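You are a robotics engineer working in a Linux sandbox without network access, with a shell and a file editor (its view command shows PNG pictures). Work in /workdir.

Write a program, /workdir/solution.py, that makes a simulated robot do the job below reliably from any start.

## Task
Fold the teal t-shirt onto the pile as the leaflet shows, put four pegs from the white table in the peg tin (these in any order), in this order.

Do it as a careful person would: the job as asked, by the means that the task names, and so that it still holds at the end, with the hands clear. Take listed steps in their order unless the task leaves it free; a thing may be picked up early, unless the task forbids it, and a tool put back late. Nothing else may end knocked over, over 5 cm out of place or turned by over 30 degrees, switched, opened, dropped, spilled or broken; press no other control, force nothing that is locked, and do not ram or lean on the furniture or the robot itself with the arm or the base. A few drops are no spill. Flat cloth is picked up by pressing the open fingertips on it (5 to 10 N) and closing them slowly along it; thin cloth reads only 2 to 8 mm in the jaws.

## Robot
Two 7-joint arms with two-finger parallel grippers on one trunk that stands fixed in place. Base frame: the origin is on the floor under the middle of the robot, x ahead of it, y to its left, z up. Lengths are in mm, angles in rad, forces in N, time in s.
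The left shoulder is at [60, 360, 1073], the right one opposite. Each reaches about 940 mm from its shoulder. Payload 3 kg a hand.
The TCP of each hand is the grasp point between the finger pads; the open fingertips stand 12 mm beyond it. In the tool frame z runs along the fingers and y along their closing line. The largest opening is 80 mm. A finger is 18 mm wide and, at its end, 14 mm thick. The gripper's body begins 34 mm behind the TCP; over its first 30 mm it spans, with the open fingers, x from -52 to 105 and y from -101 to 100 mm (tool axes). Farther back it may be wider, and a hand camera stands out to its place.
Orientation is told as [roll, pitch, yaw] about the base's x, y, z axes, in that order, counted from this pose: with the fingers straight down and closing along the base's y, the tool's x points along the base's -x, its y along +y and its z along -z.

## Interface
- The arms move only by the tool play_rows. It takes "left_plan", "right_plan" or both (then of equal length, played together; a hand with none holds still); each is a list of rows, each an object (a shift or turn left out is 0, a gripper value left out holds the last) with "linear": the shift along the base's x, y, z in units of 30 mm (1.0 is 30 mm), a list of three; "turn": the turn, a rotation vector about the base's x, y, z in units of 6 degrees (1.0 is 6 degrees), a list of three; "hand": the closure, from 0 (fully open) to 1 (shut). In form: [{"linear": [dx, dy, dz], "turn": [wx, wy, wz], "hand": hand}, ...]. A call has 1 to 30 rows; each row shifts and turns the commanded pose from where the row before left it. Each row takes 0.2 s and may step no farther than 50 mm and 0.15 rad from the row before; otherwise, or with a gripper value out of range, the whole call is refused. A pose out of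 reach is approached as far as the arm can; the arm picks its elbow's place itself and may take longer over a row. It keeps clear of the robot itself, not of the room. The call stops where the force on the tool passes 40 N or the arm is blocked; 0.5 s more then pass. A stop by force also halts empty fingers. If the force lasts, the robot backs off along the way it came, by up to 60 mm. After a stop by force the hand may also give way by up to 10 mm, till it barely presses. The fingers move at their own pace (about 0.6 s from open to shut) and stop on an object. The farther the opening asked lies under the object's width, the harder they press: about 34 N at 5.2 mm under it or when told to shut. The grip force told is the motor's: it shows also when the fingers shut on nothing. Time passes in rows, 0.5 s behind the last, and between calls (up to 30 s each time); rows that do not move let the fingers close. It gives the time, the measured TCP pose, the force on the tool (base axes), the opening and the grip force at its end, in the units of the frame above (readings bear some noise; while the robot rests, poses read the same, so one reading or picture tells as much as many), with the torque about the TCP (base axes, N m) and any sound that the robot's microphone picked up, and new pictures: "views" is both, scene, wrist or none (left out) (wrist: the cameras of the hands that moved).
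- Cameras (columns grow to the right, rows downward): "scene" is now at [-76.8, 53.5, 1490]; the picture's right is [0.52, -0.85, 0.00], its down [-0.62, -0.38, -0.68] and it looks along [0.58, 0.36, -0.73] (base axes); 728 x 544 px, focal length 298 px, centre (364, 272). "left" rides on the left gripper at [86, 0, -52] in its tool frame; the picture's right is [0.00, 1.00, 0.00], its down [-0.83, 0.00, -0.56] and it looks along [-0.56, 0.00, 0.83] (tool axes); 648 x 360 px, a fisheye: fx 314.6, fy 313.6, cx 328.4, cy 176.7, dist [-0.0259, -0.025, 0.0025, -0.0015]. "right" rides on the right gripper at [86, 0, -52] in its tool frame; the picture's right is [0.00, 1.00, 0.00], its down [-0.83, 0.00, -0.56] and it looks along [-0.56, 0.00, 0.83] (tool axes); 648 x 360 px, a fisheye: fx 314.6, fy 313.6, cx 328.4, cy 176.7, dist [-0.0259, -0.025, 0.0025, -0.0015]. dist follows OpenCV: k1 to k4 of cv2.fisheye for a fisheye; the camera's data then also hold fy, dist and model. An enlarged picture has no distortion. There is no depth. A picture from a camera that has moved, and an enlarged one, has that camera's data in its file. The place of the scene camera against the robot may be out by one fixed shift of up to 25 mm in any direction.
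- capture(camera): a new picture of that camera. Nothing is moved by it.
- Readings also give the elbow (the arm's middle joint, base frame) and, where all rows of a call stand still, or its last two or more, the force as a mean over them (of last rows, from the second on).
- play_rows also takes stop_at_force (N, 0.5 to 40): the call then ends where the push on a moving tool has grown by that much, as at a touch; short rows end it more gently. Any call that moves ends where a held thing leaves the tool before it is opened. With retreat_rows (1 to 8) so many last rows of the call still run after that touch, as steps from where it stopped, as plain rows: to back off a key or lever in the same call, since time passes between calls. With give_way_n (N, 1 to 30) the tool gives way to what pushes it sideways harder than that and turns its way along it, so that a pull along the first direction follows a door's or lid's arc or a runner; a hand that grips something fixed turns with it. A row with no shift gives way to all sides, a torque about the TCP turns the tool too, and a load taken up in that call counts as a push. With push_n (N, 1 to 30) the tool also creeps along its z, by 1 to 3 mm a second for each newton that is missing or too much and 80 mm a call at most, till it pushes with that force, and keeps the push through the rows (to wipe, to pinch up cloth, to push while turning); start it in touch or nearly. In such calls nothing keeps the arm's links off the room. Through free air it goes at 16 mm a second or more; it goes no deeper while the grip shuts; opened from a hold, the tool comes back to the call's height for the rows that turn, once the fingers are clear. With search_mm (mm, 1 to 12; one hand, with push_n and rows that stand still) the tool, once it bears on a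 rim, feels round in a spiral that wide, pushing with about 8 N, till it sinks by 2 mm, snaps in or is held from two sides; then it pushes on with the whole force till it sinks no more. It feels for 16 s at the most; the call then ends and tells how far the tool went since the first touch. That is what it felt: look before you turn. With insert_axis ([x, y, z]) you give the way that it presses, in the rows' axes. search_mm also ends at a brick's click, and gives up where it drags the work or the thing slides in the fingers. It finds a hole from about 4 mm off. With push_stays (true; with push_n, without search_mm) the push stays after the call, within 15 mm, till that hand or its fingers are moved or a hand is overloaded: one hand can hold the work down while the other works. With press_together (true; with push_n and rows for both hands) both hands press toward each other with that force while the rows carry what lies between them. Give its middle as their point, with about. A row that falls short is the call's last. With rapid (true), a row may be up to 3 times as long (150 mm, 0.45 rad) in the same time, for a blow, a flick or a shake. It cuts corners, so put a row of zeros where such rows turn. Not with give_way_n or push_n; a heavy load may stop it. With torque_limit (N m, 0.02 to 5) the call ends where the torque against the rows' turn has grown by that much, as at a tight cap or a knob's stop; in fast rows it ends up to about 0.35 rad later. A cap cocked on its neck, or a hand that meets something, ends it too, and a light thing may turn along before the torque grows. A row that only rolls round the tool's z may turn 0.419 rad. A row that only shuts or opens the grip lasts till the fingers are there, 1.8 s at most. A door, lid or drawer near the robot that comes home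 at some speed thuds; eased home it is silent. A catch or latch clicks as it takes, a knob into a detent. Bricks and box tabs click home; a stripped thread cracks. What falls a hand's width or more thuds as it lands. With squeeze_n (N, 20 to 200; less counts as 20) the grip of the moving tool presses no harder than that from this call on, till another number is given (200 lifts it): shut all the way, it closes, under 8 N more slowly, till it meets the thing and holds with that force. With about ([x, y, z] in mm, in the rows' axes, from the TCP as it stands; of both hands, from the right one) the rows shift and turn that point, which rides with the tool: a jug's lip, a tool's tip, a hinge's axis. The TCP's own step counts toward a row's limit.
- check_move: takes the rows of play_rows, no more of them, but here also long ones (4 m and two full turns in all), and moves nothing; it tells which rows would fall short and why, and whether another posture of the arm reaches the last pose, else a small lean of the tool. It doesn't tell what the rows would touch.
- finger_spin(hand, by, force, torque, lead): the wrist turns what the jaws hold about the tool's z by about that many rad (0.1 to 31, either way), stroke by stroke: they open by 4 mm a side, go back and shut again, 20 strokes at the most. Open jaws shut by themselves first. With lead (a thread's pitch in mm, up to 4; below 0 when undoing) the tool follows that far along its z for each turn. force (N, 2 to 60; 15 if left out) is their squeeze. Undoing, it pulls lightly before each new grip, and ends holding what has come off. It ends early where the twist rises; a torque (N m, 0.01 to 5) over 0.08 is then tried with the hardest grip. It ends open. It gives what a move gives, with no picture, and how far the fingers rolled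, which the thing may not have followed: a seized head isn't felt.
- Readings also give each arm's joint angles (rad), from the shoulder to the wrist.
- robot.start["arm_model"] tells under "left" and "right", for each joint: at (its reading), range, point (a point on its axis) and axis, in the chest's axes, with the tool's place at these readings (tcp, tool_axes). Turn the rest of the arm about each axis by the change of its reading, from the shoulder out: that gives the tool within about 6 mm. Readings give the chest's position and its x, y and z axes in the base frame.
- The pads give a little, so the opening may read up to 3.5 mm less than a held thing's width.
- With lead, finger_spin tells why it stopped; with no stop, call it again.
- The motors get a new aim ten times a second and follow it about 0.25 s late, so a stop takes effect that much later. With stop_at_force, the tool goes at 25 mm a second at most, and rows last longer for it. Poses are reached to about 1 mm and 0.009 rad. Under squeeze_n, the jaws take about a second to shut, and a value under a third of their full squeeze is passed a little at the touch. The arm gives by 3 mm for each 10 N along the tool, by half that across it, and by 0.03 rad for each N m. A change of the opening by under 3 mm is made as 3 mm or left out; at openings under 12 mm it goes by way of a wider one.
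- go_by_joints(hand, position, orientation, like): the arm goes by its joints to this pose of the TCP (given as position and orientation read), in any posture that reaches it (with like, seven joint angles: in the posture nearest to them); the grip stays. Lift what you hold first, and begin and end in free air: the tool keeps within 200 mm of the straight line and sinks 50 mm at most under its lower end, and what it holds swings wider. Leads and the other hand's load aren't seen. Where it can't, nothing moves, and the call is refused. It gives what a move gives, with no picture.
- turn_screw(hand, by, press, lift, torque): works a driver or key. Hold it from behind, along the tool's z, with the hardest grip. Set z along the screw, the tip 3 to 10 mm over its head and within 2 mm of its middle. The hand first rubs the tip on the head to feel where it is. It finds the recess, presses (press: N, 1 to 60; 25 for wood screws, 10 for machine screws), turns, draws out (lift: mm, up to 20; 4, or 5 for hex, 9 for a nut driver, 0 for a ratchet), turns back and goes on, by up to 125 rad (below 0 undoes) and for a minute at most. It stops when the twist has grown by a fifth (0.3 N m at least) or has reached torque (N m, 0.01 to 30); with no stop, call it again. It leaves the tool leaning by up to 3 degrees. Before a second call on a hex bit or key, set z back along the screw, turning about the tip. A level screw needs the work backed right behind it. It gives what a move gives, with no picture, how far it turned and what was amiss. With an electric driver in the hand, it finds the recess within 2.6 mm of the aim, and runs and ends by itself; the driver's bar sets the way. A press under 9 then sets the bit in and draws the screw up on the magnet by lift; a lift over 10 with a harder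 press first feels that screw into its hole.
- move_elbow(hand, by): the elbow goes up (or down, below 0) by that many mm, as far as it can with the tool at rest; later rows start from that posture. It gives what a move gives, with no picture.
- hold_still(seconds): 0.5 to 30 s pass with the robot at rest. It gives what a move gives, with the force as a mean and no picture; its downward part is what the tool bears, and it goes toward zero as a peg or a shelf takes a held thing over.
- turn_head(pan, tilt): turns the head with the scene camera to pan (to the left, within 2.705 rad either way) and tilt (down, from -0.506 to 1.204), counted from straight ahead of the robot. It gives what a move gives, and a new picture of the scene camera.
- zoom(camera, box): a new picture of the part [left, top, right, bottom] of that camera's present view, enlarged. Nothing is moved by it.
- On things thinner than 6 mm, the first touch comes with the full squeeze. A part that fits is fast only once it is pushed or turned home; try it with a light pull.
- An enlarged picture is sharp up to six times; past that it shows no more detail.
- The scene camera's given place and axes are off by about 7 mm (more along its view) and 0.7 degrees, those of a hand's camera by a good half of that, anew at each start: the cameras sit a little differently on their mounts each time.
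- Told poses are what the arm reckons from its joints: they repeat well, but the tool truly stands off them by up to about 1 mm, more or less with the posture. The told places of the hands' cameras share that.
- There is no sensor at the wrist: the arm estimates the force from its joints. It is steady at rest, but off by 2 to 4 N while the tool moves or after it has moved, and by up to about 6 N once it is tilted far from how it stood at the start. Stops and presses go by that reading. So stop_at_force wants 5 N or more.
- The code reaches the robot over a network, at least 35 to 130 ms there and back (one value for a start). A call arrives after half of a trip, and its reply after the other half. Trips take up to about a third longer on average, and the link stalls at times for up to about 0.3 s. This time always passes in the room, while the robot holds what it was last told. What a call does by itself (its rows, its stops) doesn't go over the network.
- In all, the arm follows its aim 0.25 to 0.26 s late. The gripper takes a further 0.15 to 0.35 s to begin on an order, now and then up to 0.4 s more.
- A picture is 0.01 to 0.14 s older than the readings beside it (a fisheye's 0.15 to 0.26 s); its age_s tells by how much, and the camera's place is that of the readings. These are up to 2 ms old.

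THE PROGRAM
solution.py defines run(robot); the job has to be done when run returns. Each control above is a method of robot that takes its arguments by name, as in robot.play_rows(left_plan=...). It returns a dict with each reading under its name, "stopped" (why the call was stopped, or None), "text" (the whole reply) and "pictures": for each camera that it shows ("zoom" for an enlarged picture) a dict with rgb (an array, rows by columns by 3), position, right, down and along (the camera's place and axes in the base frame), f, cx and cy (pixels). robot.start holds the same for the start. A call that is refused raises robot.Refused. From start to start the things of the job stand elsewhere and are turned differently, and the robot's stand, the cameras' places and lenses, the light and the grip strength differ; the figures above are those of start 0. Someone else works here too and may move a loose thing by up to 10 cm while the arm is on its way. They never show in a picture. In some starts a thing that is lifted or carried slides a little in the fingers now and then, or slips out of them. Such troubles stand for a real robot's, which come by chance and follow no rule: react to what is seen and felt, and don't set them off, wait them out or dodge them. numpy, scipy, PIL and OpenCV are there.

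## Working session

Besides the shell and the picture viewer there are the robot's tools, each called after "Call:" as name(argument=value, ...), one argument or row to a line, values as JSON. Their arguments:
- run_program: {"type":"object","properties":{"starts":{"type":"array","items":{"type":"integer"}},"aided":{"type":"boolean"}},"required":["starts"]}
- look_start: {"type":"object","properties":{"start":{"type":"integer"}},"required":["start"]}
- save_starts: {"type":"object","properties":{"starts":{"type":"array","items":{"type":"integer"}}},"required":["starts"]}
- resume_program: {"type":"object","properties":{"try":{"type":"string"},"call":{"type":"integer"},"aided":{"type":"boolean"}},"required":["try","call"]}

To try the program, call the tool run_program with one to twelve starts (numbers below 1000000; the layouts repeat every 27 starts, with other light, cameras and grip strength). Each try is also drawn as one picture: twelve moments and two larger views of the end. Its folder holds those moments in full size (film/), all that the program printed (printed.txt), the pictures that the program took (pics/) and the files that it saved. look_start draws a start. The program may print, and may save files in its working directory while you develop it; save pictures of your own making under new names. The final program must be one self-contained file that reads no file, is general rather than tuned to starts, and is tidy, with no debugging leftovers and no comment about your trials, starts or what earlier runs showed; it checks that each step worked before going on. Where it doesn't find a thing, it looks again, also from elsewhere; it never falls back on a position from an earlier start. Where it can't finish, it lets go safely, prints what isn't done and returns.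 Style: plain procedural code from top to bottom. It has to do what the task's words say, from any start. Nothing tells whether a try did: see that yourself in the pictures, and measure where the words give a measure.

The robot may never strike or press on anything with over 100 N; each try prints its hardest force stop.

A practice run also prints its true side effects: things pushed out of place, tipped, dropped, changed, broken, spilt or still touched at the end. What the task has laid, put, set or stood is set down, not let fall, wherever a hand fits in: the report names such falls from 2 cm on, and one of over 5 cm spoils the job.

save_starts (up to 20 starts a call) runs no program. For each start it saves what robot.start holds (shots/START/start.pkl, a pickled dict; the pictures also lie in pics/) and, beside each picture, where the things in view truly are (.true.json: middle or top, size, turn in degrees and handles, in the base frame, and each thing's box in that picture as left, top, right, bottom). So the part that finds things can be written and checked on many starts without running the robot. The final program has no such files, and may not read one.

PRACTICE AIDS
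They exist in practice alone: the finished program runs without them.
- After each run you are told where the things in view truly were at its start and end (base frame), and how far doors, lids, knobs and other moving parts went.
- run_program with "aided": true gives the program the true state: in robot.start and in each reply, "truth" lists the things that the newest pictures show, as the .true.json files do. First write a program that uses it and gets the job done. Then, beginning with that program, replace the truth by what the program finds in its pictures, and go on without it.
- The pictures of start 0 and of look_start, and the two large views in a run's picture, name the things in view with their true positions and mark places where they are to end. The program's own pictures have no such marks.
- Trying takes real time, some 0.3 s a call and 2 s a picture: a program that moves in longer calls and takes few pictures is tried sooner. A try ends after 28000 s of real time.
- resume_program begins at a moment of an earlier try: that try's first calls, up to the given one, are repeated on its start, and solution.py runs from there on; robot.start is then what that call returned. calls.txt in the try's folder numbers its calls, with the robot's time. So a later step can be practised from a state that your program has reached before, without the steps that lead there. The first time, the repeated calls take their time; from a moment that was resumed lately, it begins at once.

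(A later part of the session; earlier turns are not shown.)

```bash
cd /workdir/src; cat 10_motion.py 40_survey.py
```

```text
# ---------------------------------------------------------------- geometry

def unit(v):
    return np.asarray(v, float) / (np.linalg.norm(v) + 1e-9)


def heading(degrees):
    return np.array([np.cos(np.radians(degrees)), np.sin(np.radians(degrees))])


def bearing(v):
    return float(np.degrees(np.arctan2(v[1], v[0])))


def wrap(degrees, period=360.0):
    return (degrees + period / 2) % period - period / 2


def leftward(v):
    return np.array([-v[1], v[0]])


def distance(a, b):
    return float(np.linalg.norm(np.asarray(a[:2]) - np.asarray(b[:2])))


# ---------------------------------------------------------------- moving the arms

def call(control, **arguments):
    """Use one control of the robot and keep its readings."""
    reply = getattr(state["robot"], control)(**arguments)
    state["readings"].update(reply)
    return reply


def reading(hand, name):
    return np.array(state["readings"][hand + "_" + name], float)


def has_time(for_seconds=0):
    return state["readings"]["time"] + for_seconds < PATIENCE


def turn_of(pose):
    return Rotation.from_rotvec([pose[5], -pose[4], 0], degrees=True) * Rotation.from_euler("z", pose[3], degrees=True)


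def pose_now(hand):
    """The measured pose, with the yaw counted within the wrist's range."""
    place = reading(hand, "position")
    turn = Rotation.from_euler("xyz", reading(hand, "orientation"))
    fingers = turn.apply([0, 0, -1])
    lean = unit(fingers[:2]) * np.degrees(np.arctan2(np.hypot(*fingers[:2]), -fingers[2]))
    yaw = bearing((turn_of([0, 0, 0, 0, *lean]).inv() * turn).apply([1, 0, 0]))
    middle = bearing(place[:2] - SHOULDER[hand]) - 45 * SIDE[hand]
    return np.array([*place, middle + wrap(yaw - middle), *lean, state["opening"][hand]])


def wrist_distance(hand, place, lean):
    """How far the wrist is from the shoulder with the fingers leaning outward by that angle."""
    cos, sin = heading(lean)
    return np.hypot(distance(place, SHOULDER[hand]) - 207 * sin - 88 * cos, place[2] + 207 * cos - 88 * sin - 1073)


def reaches(hand, xy, lean=0, z=TABLE + TIP):
    return wrist_distance(hand, [xy[0], xy[1], z], lean) < 708 and distance(xy, SHOULDER[hand]) > 270


def in_reach(hand, xy, nearest=330, farthest=785):
    """Which of these places on the table a hand gets to with ease."""
    gap = np.linalg.norm(np.asarray(xy) - SHOULDER[hand], axis=-1)
    return (gap > nearest) & (gap < farthest)


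def both_reach(xy, aside, lean=0):
    """Whether each hand reaches a place that far to its own side of this one."""
    return all(reaches(hand, [xy[0], xy[1] + aside * SIDE[hand]], lean) for hand in HANDS)


def easy_yaw(hand, xy, yaw, period=180.0, then=0.0):
    """The yaw, of those a period apart, that keeps the wrist in its range now and after a further turn."""
    middle = bearing(np.asarray(xy[:2]) - SHOULDER[hand]) - (25 if period < 360 else 45) * SIDE[hand] - then / 2
    return middle + wrap(yaw - middle, period)


def at(xy, z, yaw=np.nan, lean=(0.0, 0.0), opening=np.nan):
    """A waypoint; a yaw or opening that is left out stays as it is."""
    return np.array([xy[0], xy[1], z, yaw, lean[0], lean[1], opening], float)


def with_reach(hand, pose, spare=0):
    """The pose, leaned outward as far as the distance asks, and kept within the wrist's ranges."""
    outward = unit(pose[:2] - SHOULDER[hand])
    lean = pose[4:6] @ outward
    needed = next((a for a in np.arange(lean, 45) if wrist_distance(hand, pose, a) < 706), max(lean, 45))
    needed = min(needed, 13 - spare + 0.072 * (distance(pose, SHOULDER[hand]) - 300) + 0.08 * (pose[2] - 760))
    middle = bearing(outward) - 45 * SIDE[hand]
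    return np.r_[pose[:3], np.clip(pose[3], middle - 158, middle + 158), pose[4:6] + (needed - lean) * outward, pose[6]]


def move(ways, step=45.0, **options):
    """Take the hands through their waypoints together. Tells whether they got to the end."""
    paths = {}
    for hand, way in ways.items():
        paths[hand] = [pose_now(hand)]
        for pose in way:
            paths[hand].append(with_reach(hand, np.where(np.isnan(pose), paths[hand][-1], pose)))
    legs = [np.diff(path, axis=0) for path in paths.values()]
    counts = np.max([np.maximum(np.linalg.norm(d[:, :3], axis=1) / step, np.linalg.norm(d[:, 3:6], axis=1) / 8)
                     for d in legs], axis=0)
    counts = np.maximum(1, np.ceil(counts - 1e-6)).astype(int)
    plans = {}
    for hand, path in paths.items():
        poses = [path[0]]
        for a, b, count in zip(path, path[1:], counts):
            poses += [np.r_[a[:6] + (b - a)[:6] * (i + 1) / count, b[6]] for i in range(count)]
        plans[hand] = [{"linear": ((b - a)[:3] / 30).tolist(),
                        "turn": ((turn_of(b) * turn_of(a).inv()).as_rotvec(degrees=True) / 6).tolist(),
                        "hand": float(1 - b[6] / 80)} for a, b in zip(poses, poses[1:])]
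    for first in range(0, counts.sum(), 30):
        reply = call("play_rows", **{hand + "_plan": plan[first:first + 30] for hand, plan in plans.items()}, **options)
        for hand, plan in plans.items():
            state["opening"][hand] = 80 * (1 - plan[first:first + 30][-1]["hand"])
        if reply["stopped"] or any("out of reach" in key for key in reply):
            return False
    return True


def set_jaws(hands, opening, **options):
    call("play_rows", **{hand + "_plan": [{"hand": 1 - opening / 80}] for hand in hands}, **options)
    state["opening"].update({hand: opening for hand in hands})


def raised(hand, z):
    """The waypoint straight above the hand."""
    pose = pose_now(hand)
    pose[2] = max(pose[2], z)
    return pose


def rest_pose(hand):
    return at([390, 600 * SIDE[hand]], 1100, 0)


def park(*hands):
    """Lift the hands, swing them out of the scene camera's view, and set the elbows upright again."""
    hands = [hand for hand in hands if distance(pose_now(hand), rest_pose(hand)) > 5]
    if hands:
        move({hand: [raised(hand, 900), rest_pose(hand)] for hand in hands})
    for hand in hands:
        if np.abs(reading(hand, "joint angles") - REST_JOINTS).max() > 0.3:
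            try:
                call("go_by_joints", hand=hand, position=rest_pose(hand)[:3].tolist(), orientation=[0, 0, 0], like=REST_JOINTS)
            except state["robot"].Refused:
                call("move_elbow", hand=hand, by=200)

# ---------------------------------------------------------------- finding the things on the table

def colours(picture, xy, z):
    """Masks of the job's colours at these places of a level plane."""
    view = top_view(picture, xy, z)
    balanced = cv2.GaussianBlur((view + 2.0) / state["white"][picture["camera"]], (0, 0), 0.7)
    hue, strength, light = cv2.split(cv2.cvtColor(balanced.astype(np.float32), cv2.COLOR_RGB2HSV))
    shown = ndimage.binary_erosion(view.any(-1), iterations=2, border_value=1)
    return {"shown": shown,
            "light": light,
            "white": shown & (strength < 0.1) & (light > 0.4),
            "teal": shown & (strength > 0.33) & (hue > 160) & (hue < 205),
            "yellow": shown & (strength > 0.4) & (hue >= 40.5) & (hue < 65),
            "brown": shown & (strength > 0.4) & (hue >= 20) & (hue < 40.5),
            "red": shown & (strength > 0.55) & (np.abs(wrap(hue)) < 16),
            "cream": shown & (strength > 0.1) & (strength < 0.4) & (hue > 15) & (hue < 70) & (light > 0.6)}


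def fit_box(picture, points, z, size):
    """Middle, direction and misfit of the box of that size whose outline, seen at mid height z, these points fill."""
    place = corrected(picture)[0]
    slant = (points.mean(0) - place[:2]) * size[2] / (place[2] - z)
    angles = np.arange(0, 360, 5.0)
    normals = heading(angles).T
    extent = (points @ normals.T).max(0) - np.abs(normals @ slant) / 2
    fits = []
    for angle in np.arange(-90, 90, 1.0):
        rest = extent - np.array(size[:2]) @ np.abs(heading(angles - angle)) / 2
        middle = rest @ normals / 36
        fits.append((np.sqrt(np.mean((rest - normals @ middle) ** 2)), angle, middle))
    misfit, angle, middle = min(fits, key=lambda fit: fit[0])
    return {"middle": middle, "angle": angle, "misfit": misfit}


def within(xy, box, size, margin=0.0):
    """Which of these places lie on a box's footprint."""
    along = heading(box["angle"])
    offset = np.asarray(xy) - box["middle"]
    return (np.abs(offset @ along) < size[0] / 2 + margin) & (np.abs(offset @ leftward(along)) < size[1] / 2 + margin)


def on_table(xy, margin=0.0):
    """Which of these places lie behind the table's near edge."""
    return (np.asarray(xy) - state["edge"]) @ state["inward"] > margin


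def edge_at(y):
    return state["edge"][0] - (y - state["edge"][1]) * state["inward"][1] / state["inward"][0]


def find_edge(xy, seen):
    """The table's near edge, from where the white top begins straight ahead of the robot."""
    top = blobs(opened(closed(seen["white"], 2), 12))[0]
    columns = np.flatnonzero((np.abs(xy[0, :, 1]) < 250) & top.any(0))
    nearest = np.where(top, xy[..., 0], np.inf).min(0)[columns]
    y, gap = xy[0, columns, 1], len(columns) // 2
    slope = np.median((nearest[gap:] - nearest[:-gap]) / (y[gap:] - y[:-gap]))
    state["edge"] = np.array([np.median(nearest - slope * y) + 15, 0.0])
    state["inward"] = unit([1, -slope])
    along = leftward(state["inward"])
    line = state["edge"] + np.arange(-900, 900, 5.0)[:, None] * along
    rim = blobs(ndimage.binary_closing(on_map(top, line + 10 * state["inward"]), iterations=8))[0]
    ends = line[rim & ndimage.binary_opening(~on_map(top, line - 40 * state["inward"]), iterations=4)][[0, -1]]
    state["ends"] = [end @ along if on_map(seen["shown"], end + side * 90 * along) else side * 900 for end, side in zip(ends, (-1, 1))]


def find_leaflet(xy, seen):
    """The part of the map that the leaflet covers, told by its print."""
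    coloured = ndimage.binary_dilation(seen["teal"] | seen["yellow"] | seen["brown"] | seen["red"], iterations=8)
    strokes = seen["light"] < 0.85 * cv2.morphologyEx(seen["light"], cv2.MORPH_CLOSE, disc(3))
    paper = ndimage.uniform_filter(seen["white"] * 1.0, 15) > 0.3
    parts = blobs(closed(strokes & paper & ~coloured & seen["shown"] & on_table(xy, 200), 14), 1500)
    if not parts:
        raise GiveUp("the leaflet is not in view")
    front = xy[parts[0]]
    eye = state["overview"]["position"][:2]
    mask = hull((xy[0, 0] - np.r_[front, eye + 3 * (front - eye)]) / MAP_STEP, xy.shape[:2])
    state["leaflet"] = gap_to(mask) < 25
    state["leaflet_gap"] = gap_to(state["leaflet"])


def on_map(mask, xy):
    """A mask of the table's map, read at other places."""
    index = np.round((MAP[0, 0] - np.asarray(xy)) / MAP_STEP).astype(int)
    return mask[np.clip(index[..., 0], 0, mask.shape[0] - 1), np.clip(index[..., 1], 0, mask.shape[1] - 1)]


def gap_to(mask):
    """How far each place of the table's map is from a mask."""
    return cv2.distanceTransform((~mask).astype(np.uint8), cv2.DIST_L2, 5).clip(0, 1000) * MAP_STEP


def usable(xy):
    """Which of these places lie on the table and in front of the leaflet."""
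    along = np.asarray(xy) @ leftward(state["inward"])
    return on_table(xy) & (along > state["ends"][0] - 60) & (along < state["ends"][1] + 60) & ~on_map(state["leaflet"], xy)


def find_pile(picture, near):
    xy = grid(near, 260, 1.5)
    seen = colours(picture, xy, PILE_TOP - 13)
    parts = blobs(opened(seen["yellow"] & usable(xy), 4), 8000)
    pile = fit_box(picture, xy[parts[0]], PILE_TOP - 13, PILE) if parts else None
    if pile is None or pile["misfit"] > 15:
        return None
    flower = ndimage.binary_fill_holes(parts[0]) & ~parts[0]
    if flower.any() and (xy[flower].mean(0) - pile["middle"]) @ heading(pile["angle"]) > 0:
        pile["angle"] = wrap(pile["angle"] + 180)
    return pile


def find_tin(picture, near):
    xy = grid(near, 220, 1.5)
    seen = colours(picture, xy, TABLE + TIN[2] / 2)
    red = seen["red"] & usable(xy) & ~ndimage.binary_dilation(opened(seen["yellow"], 5), iterations=30)
    parts = blobs(closed(red, 4), 3500)
    tin = fit_box(picture, xy[parts[0]], TABLE + TIN[2] / 2, TIN) if parts else None
    return tin if tin and tin["misfit"] < 12 else None


def find_pegs(picture, xy, step):
    """The pegs that lie on the table in a picture; one that the shirt touches or hides is not free."""
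    seen = colours(picture, xy, TABLE + PEG[2] / 2)
    others = opened(seen["yellow"], 6 / step) | opened(seen["red"], 4 / step)
    others = ndimage.binary_fill_holes(closed(others, 25 / step) | seen["teal"])
    brown = seen["brown"] & usable(xy) & (cv2.dilate((others & ~seen["teal"]).astype(np.uint8), disc(5 / step)) == 0)
    gap = ndimage.distance_transform_edt(~opened(seen["teal"], 3 / step)) * step
    pegs = []
    for part in blobs(closed(opened(brown, 1.6 / step), 4 / step), 250 / step ** 2):
        peg = fit_box(picture, xy[part], TABLE + PEG[2] / 2, PEG)
        jaws = within(xy, peg, (24, 56))
        peg["free"] = peg["misfit"] < 8.5 and not np.any(gap[jaws | part] < 2)
        pegs.append(peg)
    return pegs


def survey(hands=HANDS):
    """Look over the whole table with the scene camera: its map, the pegs on it, and the room between things."""
    park(*hands)
    tiles = [scene_photo([680, y], 340) for y in (480, -480, 0)]
    seen = colours(state["overview"], MAP, TABLE)
    for tile in tiles:
        part = colours(tile, MAP, TABLE)
        seen = {name: np.where(part["shown"], part[name], seen[name]) for name in seen}
    if "edge" not in state:
        find_edge(MAP, seen)
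        find_leaflet(MAP, seen)
    pegs = []
    for tile, low, high in zip(tiles, (240, -1000, -240), (1000, -240, 240)):
        pegs += [peg for peg in find_pegs(tile, MAP, MAP_STEP) if low - 5 < peg["middle"][1] < high + 5
                 and all(distance(peg["middle"], other["middle"]) > 15 for other in pegs)]
    things = opened(seen["teal"] | seen["yellow"] | seen["brown"] | seen["red"], 1) & usable(MAP)
    along = MAP @ leftward(state["inward"])
    clear = usable(MAP) & ~on_table(MAP, 600) & (along > state["ends"][0]) & (along < state["ends"][1])
    state["room"] = gap_to(~clear | ndimage.binary_fill_holes(things))
    state["heights"] = np.select([gap_to(opened(seen["teal"], 3) & usable(MAP)) < 100,
                                  gap_to(opened(seen["red"] | seen["yellow"], 3) & usable(MAP)) < 60],
                                 [TABLE + 120, TABLE + 72], PEG_CARRY)
    return seen, pegs


def locate(name, colour, finder, seen):
    """Find the pile or the tin: roughly in the table's map and then in an enlarged picture, or else from above."""
    for part in blobs(opened(seen[colour], 4) & usable(MAP), 800)[:3]:
        near = MAP[part].mean(0)
        found = finder(scene_photo(near, 210), near)
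        if found:
            return found
    for picture in views_from_above():
        for part in blobs(opened(colours(picture, MAP, TABLE)[colour], 4) & usable(MAP), 800)[:3]:
            found = finder(picture, MAP[part].mean(0))
            if found:
                return found
    raise GiveUp("the %s is not in view" % name)
```

```bash
cd /workdir/src; cat 80_fold.py 85_stack.py 89_run.py
```

```text
# ---------------------------------------------------------------- smoothing and folding the shirt

def on_side(shape, hand, points):
    """Where points of the pattern lie on that hand's side of the flat shirt."""
    return laid(shape, np.array(points) * [1, -SIDE[hand]])


def brush_sleeve(hand, shape):
    """Hold the shirt down with the other hand and brush a sleeve outward with the open fingertips."""
    other = HANDS[hand == "left"]
    start, end = on_side(shape, hand, [(330, 110), (275, 275)])
    hold, way = on_side(shape, other, (290, 90)), bearing(end - start)
    end = next((place for place in np.linspace(end, start, 20) if on_map(state["clear"], place) > 42), start)
    yaws = easy_yaw(hand, start, way + 180, 360), -90 * SIDE[other]
    ways = {hand: [at(start, z, yaws[0], opening=50) for z in (860, TABLE + 40, TABLE + 18)],
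            other: [at(hold, z, yaws[1], opening=50) for z in (860, TABLE + 30, TABLE + TIP + 1)]}
    move({name: [raised(name, 860)] + poses[:2] for name, poses in ways.items()})
    move({name: poses[2:] for name, poses in ways.items()}, step=8)
    move({hand: [at(end, TABLE + 18)]}, step=15)
    move({name: [raised(name, 860)] for name in HANDS})


def brush_hem(shape):
    """Brush the hem outward with both hands, in case a strip of it lies folded back."""
    def over(hand, along, z):
        end = on_side(shape, hand, (-15, 124))
        far = not reaches(hand, end)
        yaw = bearing(end - SHOULDER[hand]) if far else wrap(shape[2] - 180)
        return at(on_side(shape, hand, (along, 124)), TABLE + z + 3 * far, yaw, opening=52)

    move({hand: [raised(hand, 860), over(hand, 75, 120), over(hand, 75, 40), over(hand, 65, 20)] for hand in HANDS})
    move({hand: [over(hand, along, 20) for along in (35, 10, -15)] for hand in HANDS}, step=12)
    move({hand: [raised(hand, 860)] for hand in HANDS})


def smooth():
    """Brush the hem and the sleeves flat. Gives the shirt's shape if it then lies open and face down."""
    for attempt in range(4):
        mask = look_at_shirt()
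        shape, bare = fit_flat(mask)
        sleeve = [(265, 190), (290, 205), (315, 225), (335, 225), (350, 200)]
        rolled = [hand for hand in HANDS if not on_map(mask, on_side(shape, hand, sleeve)).all()]
        note(mask, shape, 100 * bare, ''.join(h[0] for h in rolled), hemline(shape, mask))
        if bare > 0.17 or np.count_nonzero(state["flower"] & mask) > 500:
            return None
        if attempt == 0 and bare > 0.045:
            brush_hem(shape)
        elif rolled and attempt < 3:
            for hand in rolled:
                brush_sleeve(hand, shape)
        else:
            body = laid(shape, [(along, across) for along in (18, 120, 240) for across in (-140, 0, 140)])
            return shape if bare < 0.1 and on_map(mask, body).all() else None


def arc(start, end, height, count=8):
    """Poses that carry a flap over from one pose to another."""
    poses = []
    for angle in np.linspace(0, np.pi, count + 1)[1:]:
        pose = start + (end - start) * (1 - np.cos(angle)) / 2
        pose[2] += height * np.sin(angle)
        poses.append(pose)
    return poses


def turn_in(hand, shape, point, outward, short, drop):
    """Take the corner of the shirt near a point of the pattern and lay it over the side's fold line."""
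    corner, farther = on_side(shape, hand, [point, np.add(point, outward)])
    across = heading(shape[2] - 90 * SIDE[hand])
    if not take_corner(hand, corner, unit(farther - corner), shape[2] - 180, 10, 110):
        return False
    start = pose_now(hand)
    reach, along = (start[:2] - shape[:2]) @ across, (start[:2] - shape[:2]) @ heading(shape[2]) + 225
    end = at(on_side(shape, hand, (along if 18 < along < 120 else point[0], 180 - reach + short)), TABLE + drop, start[3], opening=0)
    log('flap', reach - 90, along)
    held = move({hand: arc(start, end, 0.6 * (reach - 90))}, step=20) and holds_cloth(hand)
    set_jaws([hand], 26)
    move({hand: [at(end[:2] - 15 * across, end[2] + 25), at(end, 880)]}, step=25)
    return held


def side_lines(shape, mask):
    """How far the shirt reaches from its middle line to the right hand's side and to the left, from hem to shoulder."""
    points = in_pattern(shape, mask)
    bands = [points[np.abs(points[:, 0] - along) < 15, 1] for along in range(30, 400, 30)]
    return {hand: np.array([(-SIDE[hand] * band).max(initial=0) for band in bands]) for hand in HANDS}


def fold_sides(shape):
    """Fold the wearer's left side and sleeve in, then the right. Tells whether an even strip is left."""
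    for hand in ("right", "left"):
        hem, sleeve = ((12, 145), (-0.6, 1), 8, 32), ((330, 225), (0.4, 1), 2, 40)
        turn_in(hand, shape, *hem)
        for attempt in range(4):
            mask = look_at_shirt()
            lines = side_lines(shape, mask)
            note(mask, shape, lines[hand][::2].astype(int))
            if attempt == 3 or lines[hand].max() < 115:
                break
            turn_in(hand, shape, *(sleeve if lines[hand][7:].max() > 150 else hem))
        if lines[hand].max() > 125:
            return False
    width = lines["left"] + lines["right"]
    log('width', width.astype(int))
    return 145 < width.min() and width.max() < 204


def close_pair(middle, z, way, lean=0.0, apart=12.0, gap=PAIR_GAP, toe=0.0):
    """Poses for both hands side by side, leaning forward by that angle, and apart to clear each other.
    Toed forward by an angle, they reach farther with the fingertips still level."""
    yaws = {hand: way - (90 - toe) * SIDE[hand] for hand in HANDS}
    return {hand: at(middle + SIDE[hand] * gap / 2 * heading(way + 90), z, yaw,
                     lean * heading(way) + (apart + 0.4 * toe) * heading(yaw)) for hand, yaw in yaws.items()}


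def end_of(mask, way, aside=55):
    """The middle of the folded shirt's end that faces this way, with its edge read that far to either side."""
    axes = np.array([heading(way), heading(way + 90)])
    points = MAP[mask] @ axes.T
    across = np.percentile(points[np.abs(points[:, 0] - points[:, 0].max() + 50) < 20, 1], [0.5, 99.5]).mean()
    ends = [points[np.abs(points[:, 1] - across - offset) < 6, 0].max(initial=-np.inf) for offset in (-aside, aside)]
    return np.array([max(min(ends), points[:, 0].max() - 30), across]) @ axes


def bring_together(place, way):
    """Bring both hands over a place, ready to go down side by side."""
    move({hand: [raised(hand, 900), pose] for hand, pose in close_pair(place, 900, way, gap=240).items()})
    move({hand: [pose] for hand, pose in close_pair(place, 850, way).items()}, step=15)


def slide_shirt(place, way, z, shift):
    """Press the open fingertips of both hands on the shirt and slide it over the table."""
    def over(share, height):
        poses = close_pair(place + share * np.asarray(shift), z + height, way)
        return {hand: [np.r_[pose[:6], 32]] for hand, pose in poses.items()}

    bring_together(place, way)
    move(over(0, 30), step=30)
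    if move(over(0, 0), step=6, stop_at_force=25):
        move(over(1, 0), step=10)
    move({hand: [raised(hand, 880)] for hand in HANDS}, step=30)


def take_end(bites, way, opening):
    """Pinch an end of the folded shirt with both hands side by side, in the first of these pairs of poses that gives a hold."""
    for poses in bites:
        bring_together((poses["left"][:2] + poses["right"][:2]) / 2, way)
        if pinch(poses, opening):
            return True
        let_go(*HANDS, opening=opening)
    return False


def draw_within_reach(way, toe):
    """Slide the strip toward the robot till both hands can pinch its hem, clear of the leaflet. Gives the hem's middle."""
    def free(place):
        sides = place + np.outer([-90, 90], heading(way + 90))
        return both_reach(place - 16 * heading(way), PAIR_GAP / 2, 5 + toe / 2) and on_map(state["leaflet_gap"], sides).min() > 42 - toe / 2

    for _ in range(3):
        hem = end_of(look_at_shirt(), way)
        too_far = next((back for back in range(0, 200, 5) if free(hem - back * heading(way))), 200)
        if too_far == 0:
            break
        log('slide back', too_far, hem)
        place = hem - (hem[0] - edge_at(hem[1]) - too_far - 50) * heading(way)
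        slide_shirt(place, way, TABLE + 16, -(too_far + 8) * heading(way))
    return hem


def fold_hem(way):
    """Fold the hem up to the collar, first lifting it high enough to draw the collar well onto the table."""
    toe = 30 * (edge_at(state["hem"][1]) > 460)
    along, hem = heading(way), draw_within_reach(way, toe)
    if not take_end([close_pair(hem - depth * along, TABLE + 14, way, toe=toe) for depth in (16, 24, 30)], way, 28):
        return False
    overhang = edge_at(hem[1]) - (hem - 444 * along)[0]
    height = np.clip(85 + overhang / 0.85, 70, 260)
    if not move_pair([close_pair(hem, TABLE + z, way, 15 - toe / 3, toe=toe) for z in (60, height)], 25):
        return False
    mask = shirt_mask(scene_photo(hem - 260 * along, 240))
    collar = end_of(mask, way + 180) if mask.any() else hem - 444 * along
    note(mask, 0, overhang, collar[0] - edge_at(collar[1]), pts=[collar])
    starts = close_pair(collar + 428 * along, TABLE + 29, way, toe=toe)
    ends = close_pair(collar + (48 + toe / 3) * along, TABLE + 50, way, 20 - toe / 2, toe=toe)
    arcs = [dict(zip(HANDS, poses)) for poses in zip(*(arc(starts[hand], ends[hand], 135, 10) for hand in HANDS))]
    held = move_pair([poses for poses in arcs if (hem - poses["left"][:2]) @ along > 40], 25)
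    let_go(*HANDS, opening=34)
    mask = look_at_shirt()
    points = MAP[mask] @ np.array([along, leftward(along)]).T
    length, width = np.ptp(np.percentile(points, [1, 99], axis=0), axis=0)
    note(mask, 0, length, width, MAP[mask][:, 0].min() - edge_at(hem[1]))
    return held and 195 < length < 255 and 150 < width < 205


def fold():
    """Spread the shirt and fold it, afresh if a step goes wrong. Gives the direction from its collar to its fold."""
    while has_time():
        clear_pegs(work_area() | pile_area())
        shape = smooth() if spread() else None
        if shape is not None and fold_sides(shape) and fold_hem(wrap(shape[2] - 180)):
            return wrap(shape[2] - 180)
        put_down()
    raise GiveUp("it would not lie flat for folding")


# ---------------------------------------------------------------- laying the folded shirt on the pile

def on_pile(along, across=0.0):
    return state["pile"]["middle"] + along * heading(state["pile"]["angle"]) + across * heading(state["pile"]["angle"] + 90)


def bring_pile(way):
    """Slide the pile to where both hands reach over it, and the folded shirt aside if it is in the way."""
    for _ in range(3):
        middle = MAP[look_at_shirt()].mean(0)
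        place, angle, aside = dock_for(middle)
        log('dock', place, angle, aside)
        if not aside:
            break
        slide_shirt(middle, way, TABLE + 20, [0, aside + 10])
    return slide_pile(place, angle, 15) < 35


def turn_onto_pile(way):
    """Lift the folded shirt by its collar end and draw it over the pile's near edge, so that it lies there collar up."""
    def on_table_at(along, z, lean=0):
        return {hand: close_pair(end + (along + edges[hand]) * heading(way), TABLE + z, way, lean)[hand] for hand in HANDS}

    def over_pile(along, z, lean=0, gap=PAIR_GAP):
        return {hand: close_pair(on_pile(along - edges[hand] + np.mean([*edges.values()])), PILE_TOP + z,
                                 state["pile"]["angle"], lean, 17, gap)[hand] for hand in HANDS}

    mask = look_at_shirt()
    end = end_of(mask, way + 180, PAIR_GAP / 2)
    points = (MAP[mask] - end) @ np.array([heading(way), heading(way + 90)]).T
    edges = {hand: max(-10, points[np.abs(points[:, 1] - 75 * SIDE[hand]) < 3, 0].min(initial=12)) for hand in HANDS}
    log('edges', edges, 'length', points[:, 0].max())
    note(np.zeros(1, bool), 0, pts=[end + (edges[h] + d) * heading(way) + SIDE[h] * 70 * heading(way + 90) for h in HANDS for d in (23 - 27, 23 + 27)], centre=end + [100, 0], half=170)
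    if not take_end([on_table_at(depth, 15, 5) for depth in (23, 27, 31)], way, 54):
        return False
    lift = [on_table_at(along, z) for along, z in ((35, 70), (85, 190), (110, 300))]
    if not move_pair(lift + [over_pile(-150, 255)], 35):
        return False
    hanging()
    if not move_pair([over_pile(-150, 155), over_pile(-100, 135), over_pile(-20, 95), over_pile(48, 42, -12)], 30):
        return False
    set_jaws(HANDS, 54)
    move({hand: [over_pile(along, z)[hand] for along, z in ((48, 35), (100, 35), (130, 55))] for hand in HANDS}, step=10)
    move({hand: [over_pile(130, z, 0, 240)[hand] for z in (130, 220)] for hand in HANDS}, step=30)
    park("left")
    pat_collar()
    return True


def pat_collar():
    """Press down the tucks that the fingers have left at the collar."""
    for place in (on_pile(85, 55), on_pile(69), on_pile(85, -55)):
        yaw = easy_yaw("right", place, state["pile"]["angle"])
        move({"right": [raised("right", 860), at(place, 860, yaw, opening=30), at(place, PILE_TOP + 50)]})
        move({"right": [at(place, PILE_TOP + 22)]}, step=8)
    park("right")


def look_over_pile():
    """The places that the shirt and its flower cover, counted along and across the pile from its middle, and the share
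    of the chest that is creased. The hand's camera looks from above two opposite corners, straight down every side."""
    pile, places = state["pile"], grid([0, 0], 200, 1.0)
    xy, chest = on_pile(places[..., :1], places[..., 1:]), np.all(np.abs(places - [32, 0]) < [40, 70], -1)
    (teal, light), creased = np.zeros((2, *chest.shape), bool), 0.0
    for sign in (-1, 1):
        corner = on_pile(*np.multiply(sign, PILE_REACH))
        yaw = easy_yaw("right", corner, pile["angle"] + 90 + 90 * sign, 360)
        move({"right": [raised("right", 1000), viewpoint(corner, PILE_TOP + 320, yaw)]})
        seen = colours(photo("right"), xy, PILE_TOP + 18)
        half = (sign * (places / PILE_REACH).sum(-1) >= 0) & on_table(xy, -25)
        teal |= seen["teal"] & half
        light |= (seen["light"] > 1.35 * np.median(seen["light"][chest])) & half
        shade = np.log(cv2.GaussianBlur(seen["light"], (0, 0), 0.7))
        creased += np.mean(cv2.morphologyEx(shade, cv2.MORPH_BLACKHAT, np.ones((15, 1), np.uint8))[chest] > 0.2) / 2
        state.setdefault('views', {})[sign] = top_view(state['photo'], xy, PILE_TOP + 18) * half[..., None]
    park("right")
    teal = largest(opened(teal, 2))
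    flower = ndimage.binary_fill_holes(largest(opened(light & ~teal & hull(np.argwhere(teal), teal.shape), 4)))
    shirt = ndimage.binary_fill_holes(closed(teal | flower, 4))
    note_pile(shirt)
    return places[shirt], places[flower], creased


def misfit_on_pile():
    """How far the shirt is from the pile's size and edges and from being square and smooth, as a share of what is allowed."""
    points, flower, creased = look_over_pile()
    if len(points) < 20000 or len(flower) < 500:
        return np.inf
    sides = []
    for way in (0, 90, 180, 270):
        out, along = points @ heading(way), points @ heading(way + 90)
        sides.append([out[np.abs(along - place) < 3].max(initial=0) for place in np.linspace(*np.percentile(along, [6, 94]), 25)])
    reach = np.percentile(sides, 85, axis=1)
    edges, bulges = reach - np.tile(PILE_REACH, 2), np.max(sides, axis=1) - reach
    askew = abs(flower[:, 1].mean() - points[:, 1].mean())
    bare = 1 - len(points) / np.prod(reach[:2] + reach[2:])
    blunt = max((reach[i] + reach[i + 1]) / np.sqrt(2) - np.max(points @ heading(45 + 90 * i)) for i in (1, 2))
    log('ONPILE edges', edges, 'bulges', bulges, 'askew', askew, 'bare', 100 * bare, 'creased', 100 * creased, 'blunt', blunt, 'flower', len(flower))
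    return max(np.abs(edges).max() / 19, np.abs(edges[:2] + edges[2:]).max() / 22, bulges.max() / 10, askew / 15,
               bare / 0.095, blunt / 22, creased / 0.05, 3300 / len(flower))


def take_off_pile():
    """Carry whatever of the shirt lies on the pile back to the work place."""
    for _ in range(3):
        park(*HANDS)
        mask = shirt_mask(scene_photo(state["pile"]["middle"], 260, PILE_TOP), PILE_TOP + 12)
        points = MAP[opened(mask, 8) & within(MAP, state["pile"], PILE, -10)]
        state["loaded"] = len(points) > 0
        if not state["loaded"]:
            return
        place = points[np.argmin(np.linalg.norm(points - points.mean(0), axis=1))]
        move({"right": [at(place, 920, easy_yaw("right", place, 0))]})
        if pinch({"right": at(place, PILE_TOP + 16, pose_now("right")[3])}, 40):
            goal = [edge_at(state["hem"][1]) + 190, state["hem"][1] + 50]
            move({"right": [raised("right", 1260), at(goal, 1260), at(goal, 830)]}, step=40)
        let_go("right")
    raise GiveUp("it could not be taken off the pile again")


def shirt_onto_pile():
    """Fold the shirt onto the pile and slide the pile back to its place; a shirt that does not lie true is folded afresh."""
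    choose_work_place()
    home = state["home"]
    for allowed in (1.0, 1.15, 1.3, 1.3, np.inf):
        way = fold()
        state["loaded"] = bring_pile(way) and turn_onto_pile(way)
        put_down()
        misfit = misfit_on_pile() if state["loaded"] else np.inf
        log('MISFIT', 100 * misfit)
        if not state["loaded"] or (misfit > allowed and has_time(400)):
            take_off_pile()
        if slide_pile(home["middle"], home["angle"], 20) > 40:
            raise GiveUp("the pile could not be slid back to its place")
        if state["loaded"]:
            break
    if misfit > 1.3:
        raise GiveUp("it does not lie true on the pile")


# ---------------------------------------------------------------- the job

def look_around():
    """Get to know the cameras, the table and the things on it."""
    calibrate()
    seen = survey()[0]
    state["pile"] = state["home"] = locate("pile", "yellow", find_pile, seen)
    state["tin"] = locate("tin", "red", find_tin, seen)


def run(robot):
    state.clear()
    state.update(robot=robot, readings=dict(robot.start), opening=dict.fromkeys(HANDS, 80.0), white={}, steps=[], loaded=False,
                 mounts={camera: np.zeros(6) for camera in ("scene", *HANDS)})
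    setup(robot)
    try:
        look_around()
    except (GiveUp, robot.Refused) as trouble:
        print("Neither the shirt nor the pegs are done: %s." % trouble)
        return
    for step, name in ((shirt_onto_pile, "The shirt is not folded onto the pile"), (pegs_into_tin, "The pegs are not all in the tin")):
        try:
            step()
        except (GiveUp, robot.Refused) as trouble:
            print("%s: %s." % (name, trouble))
            put_down()
        after(step)
    park(*HANDS)
```

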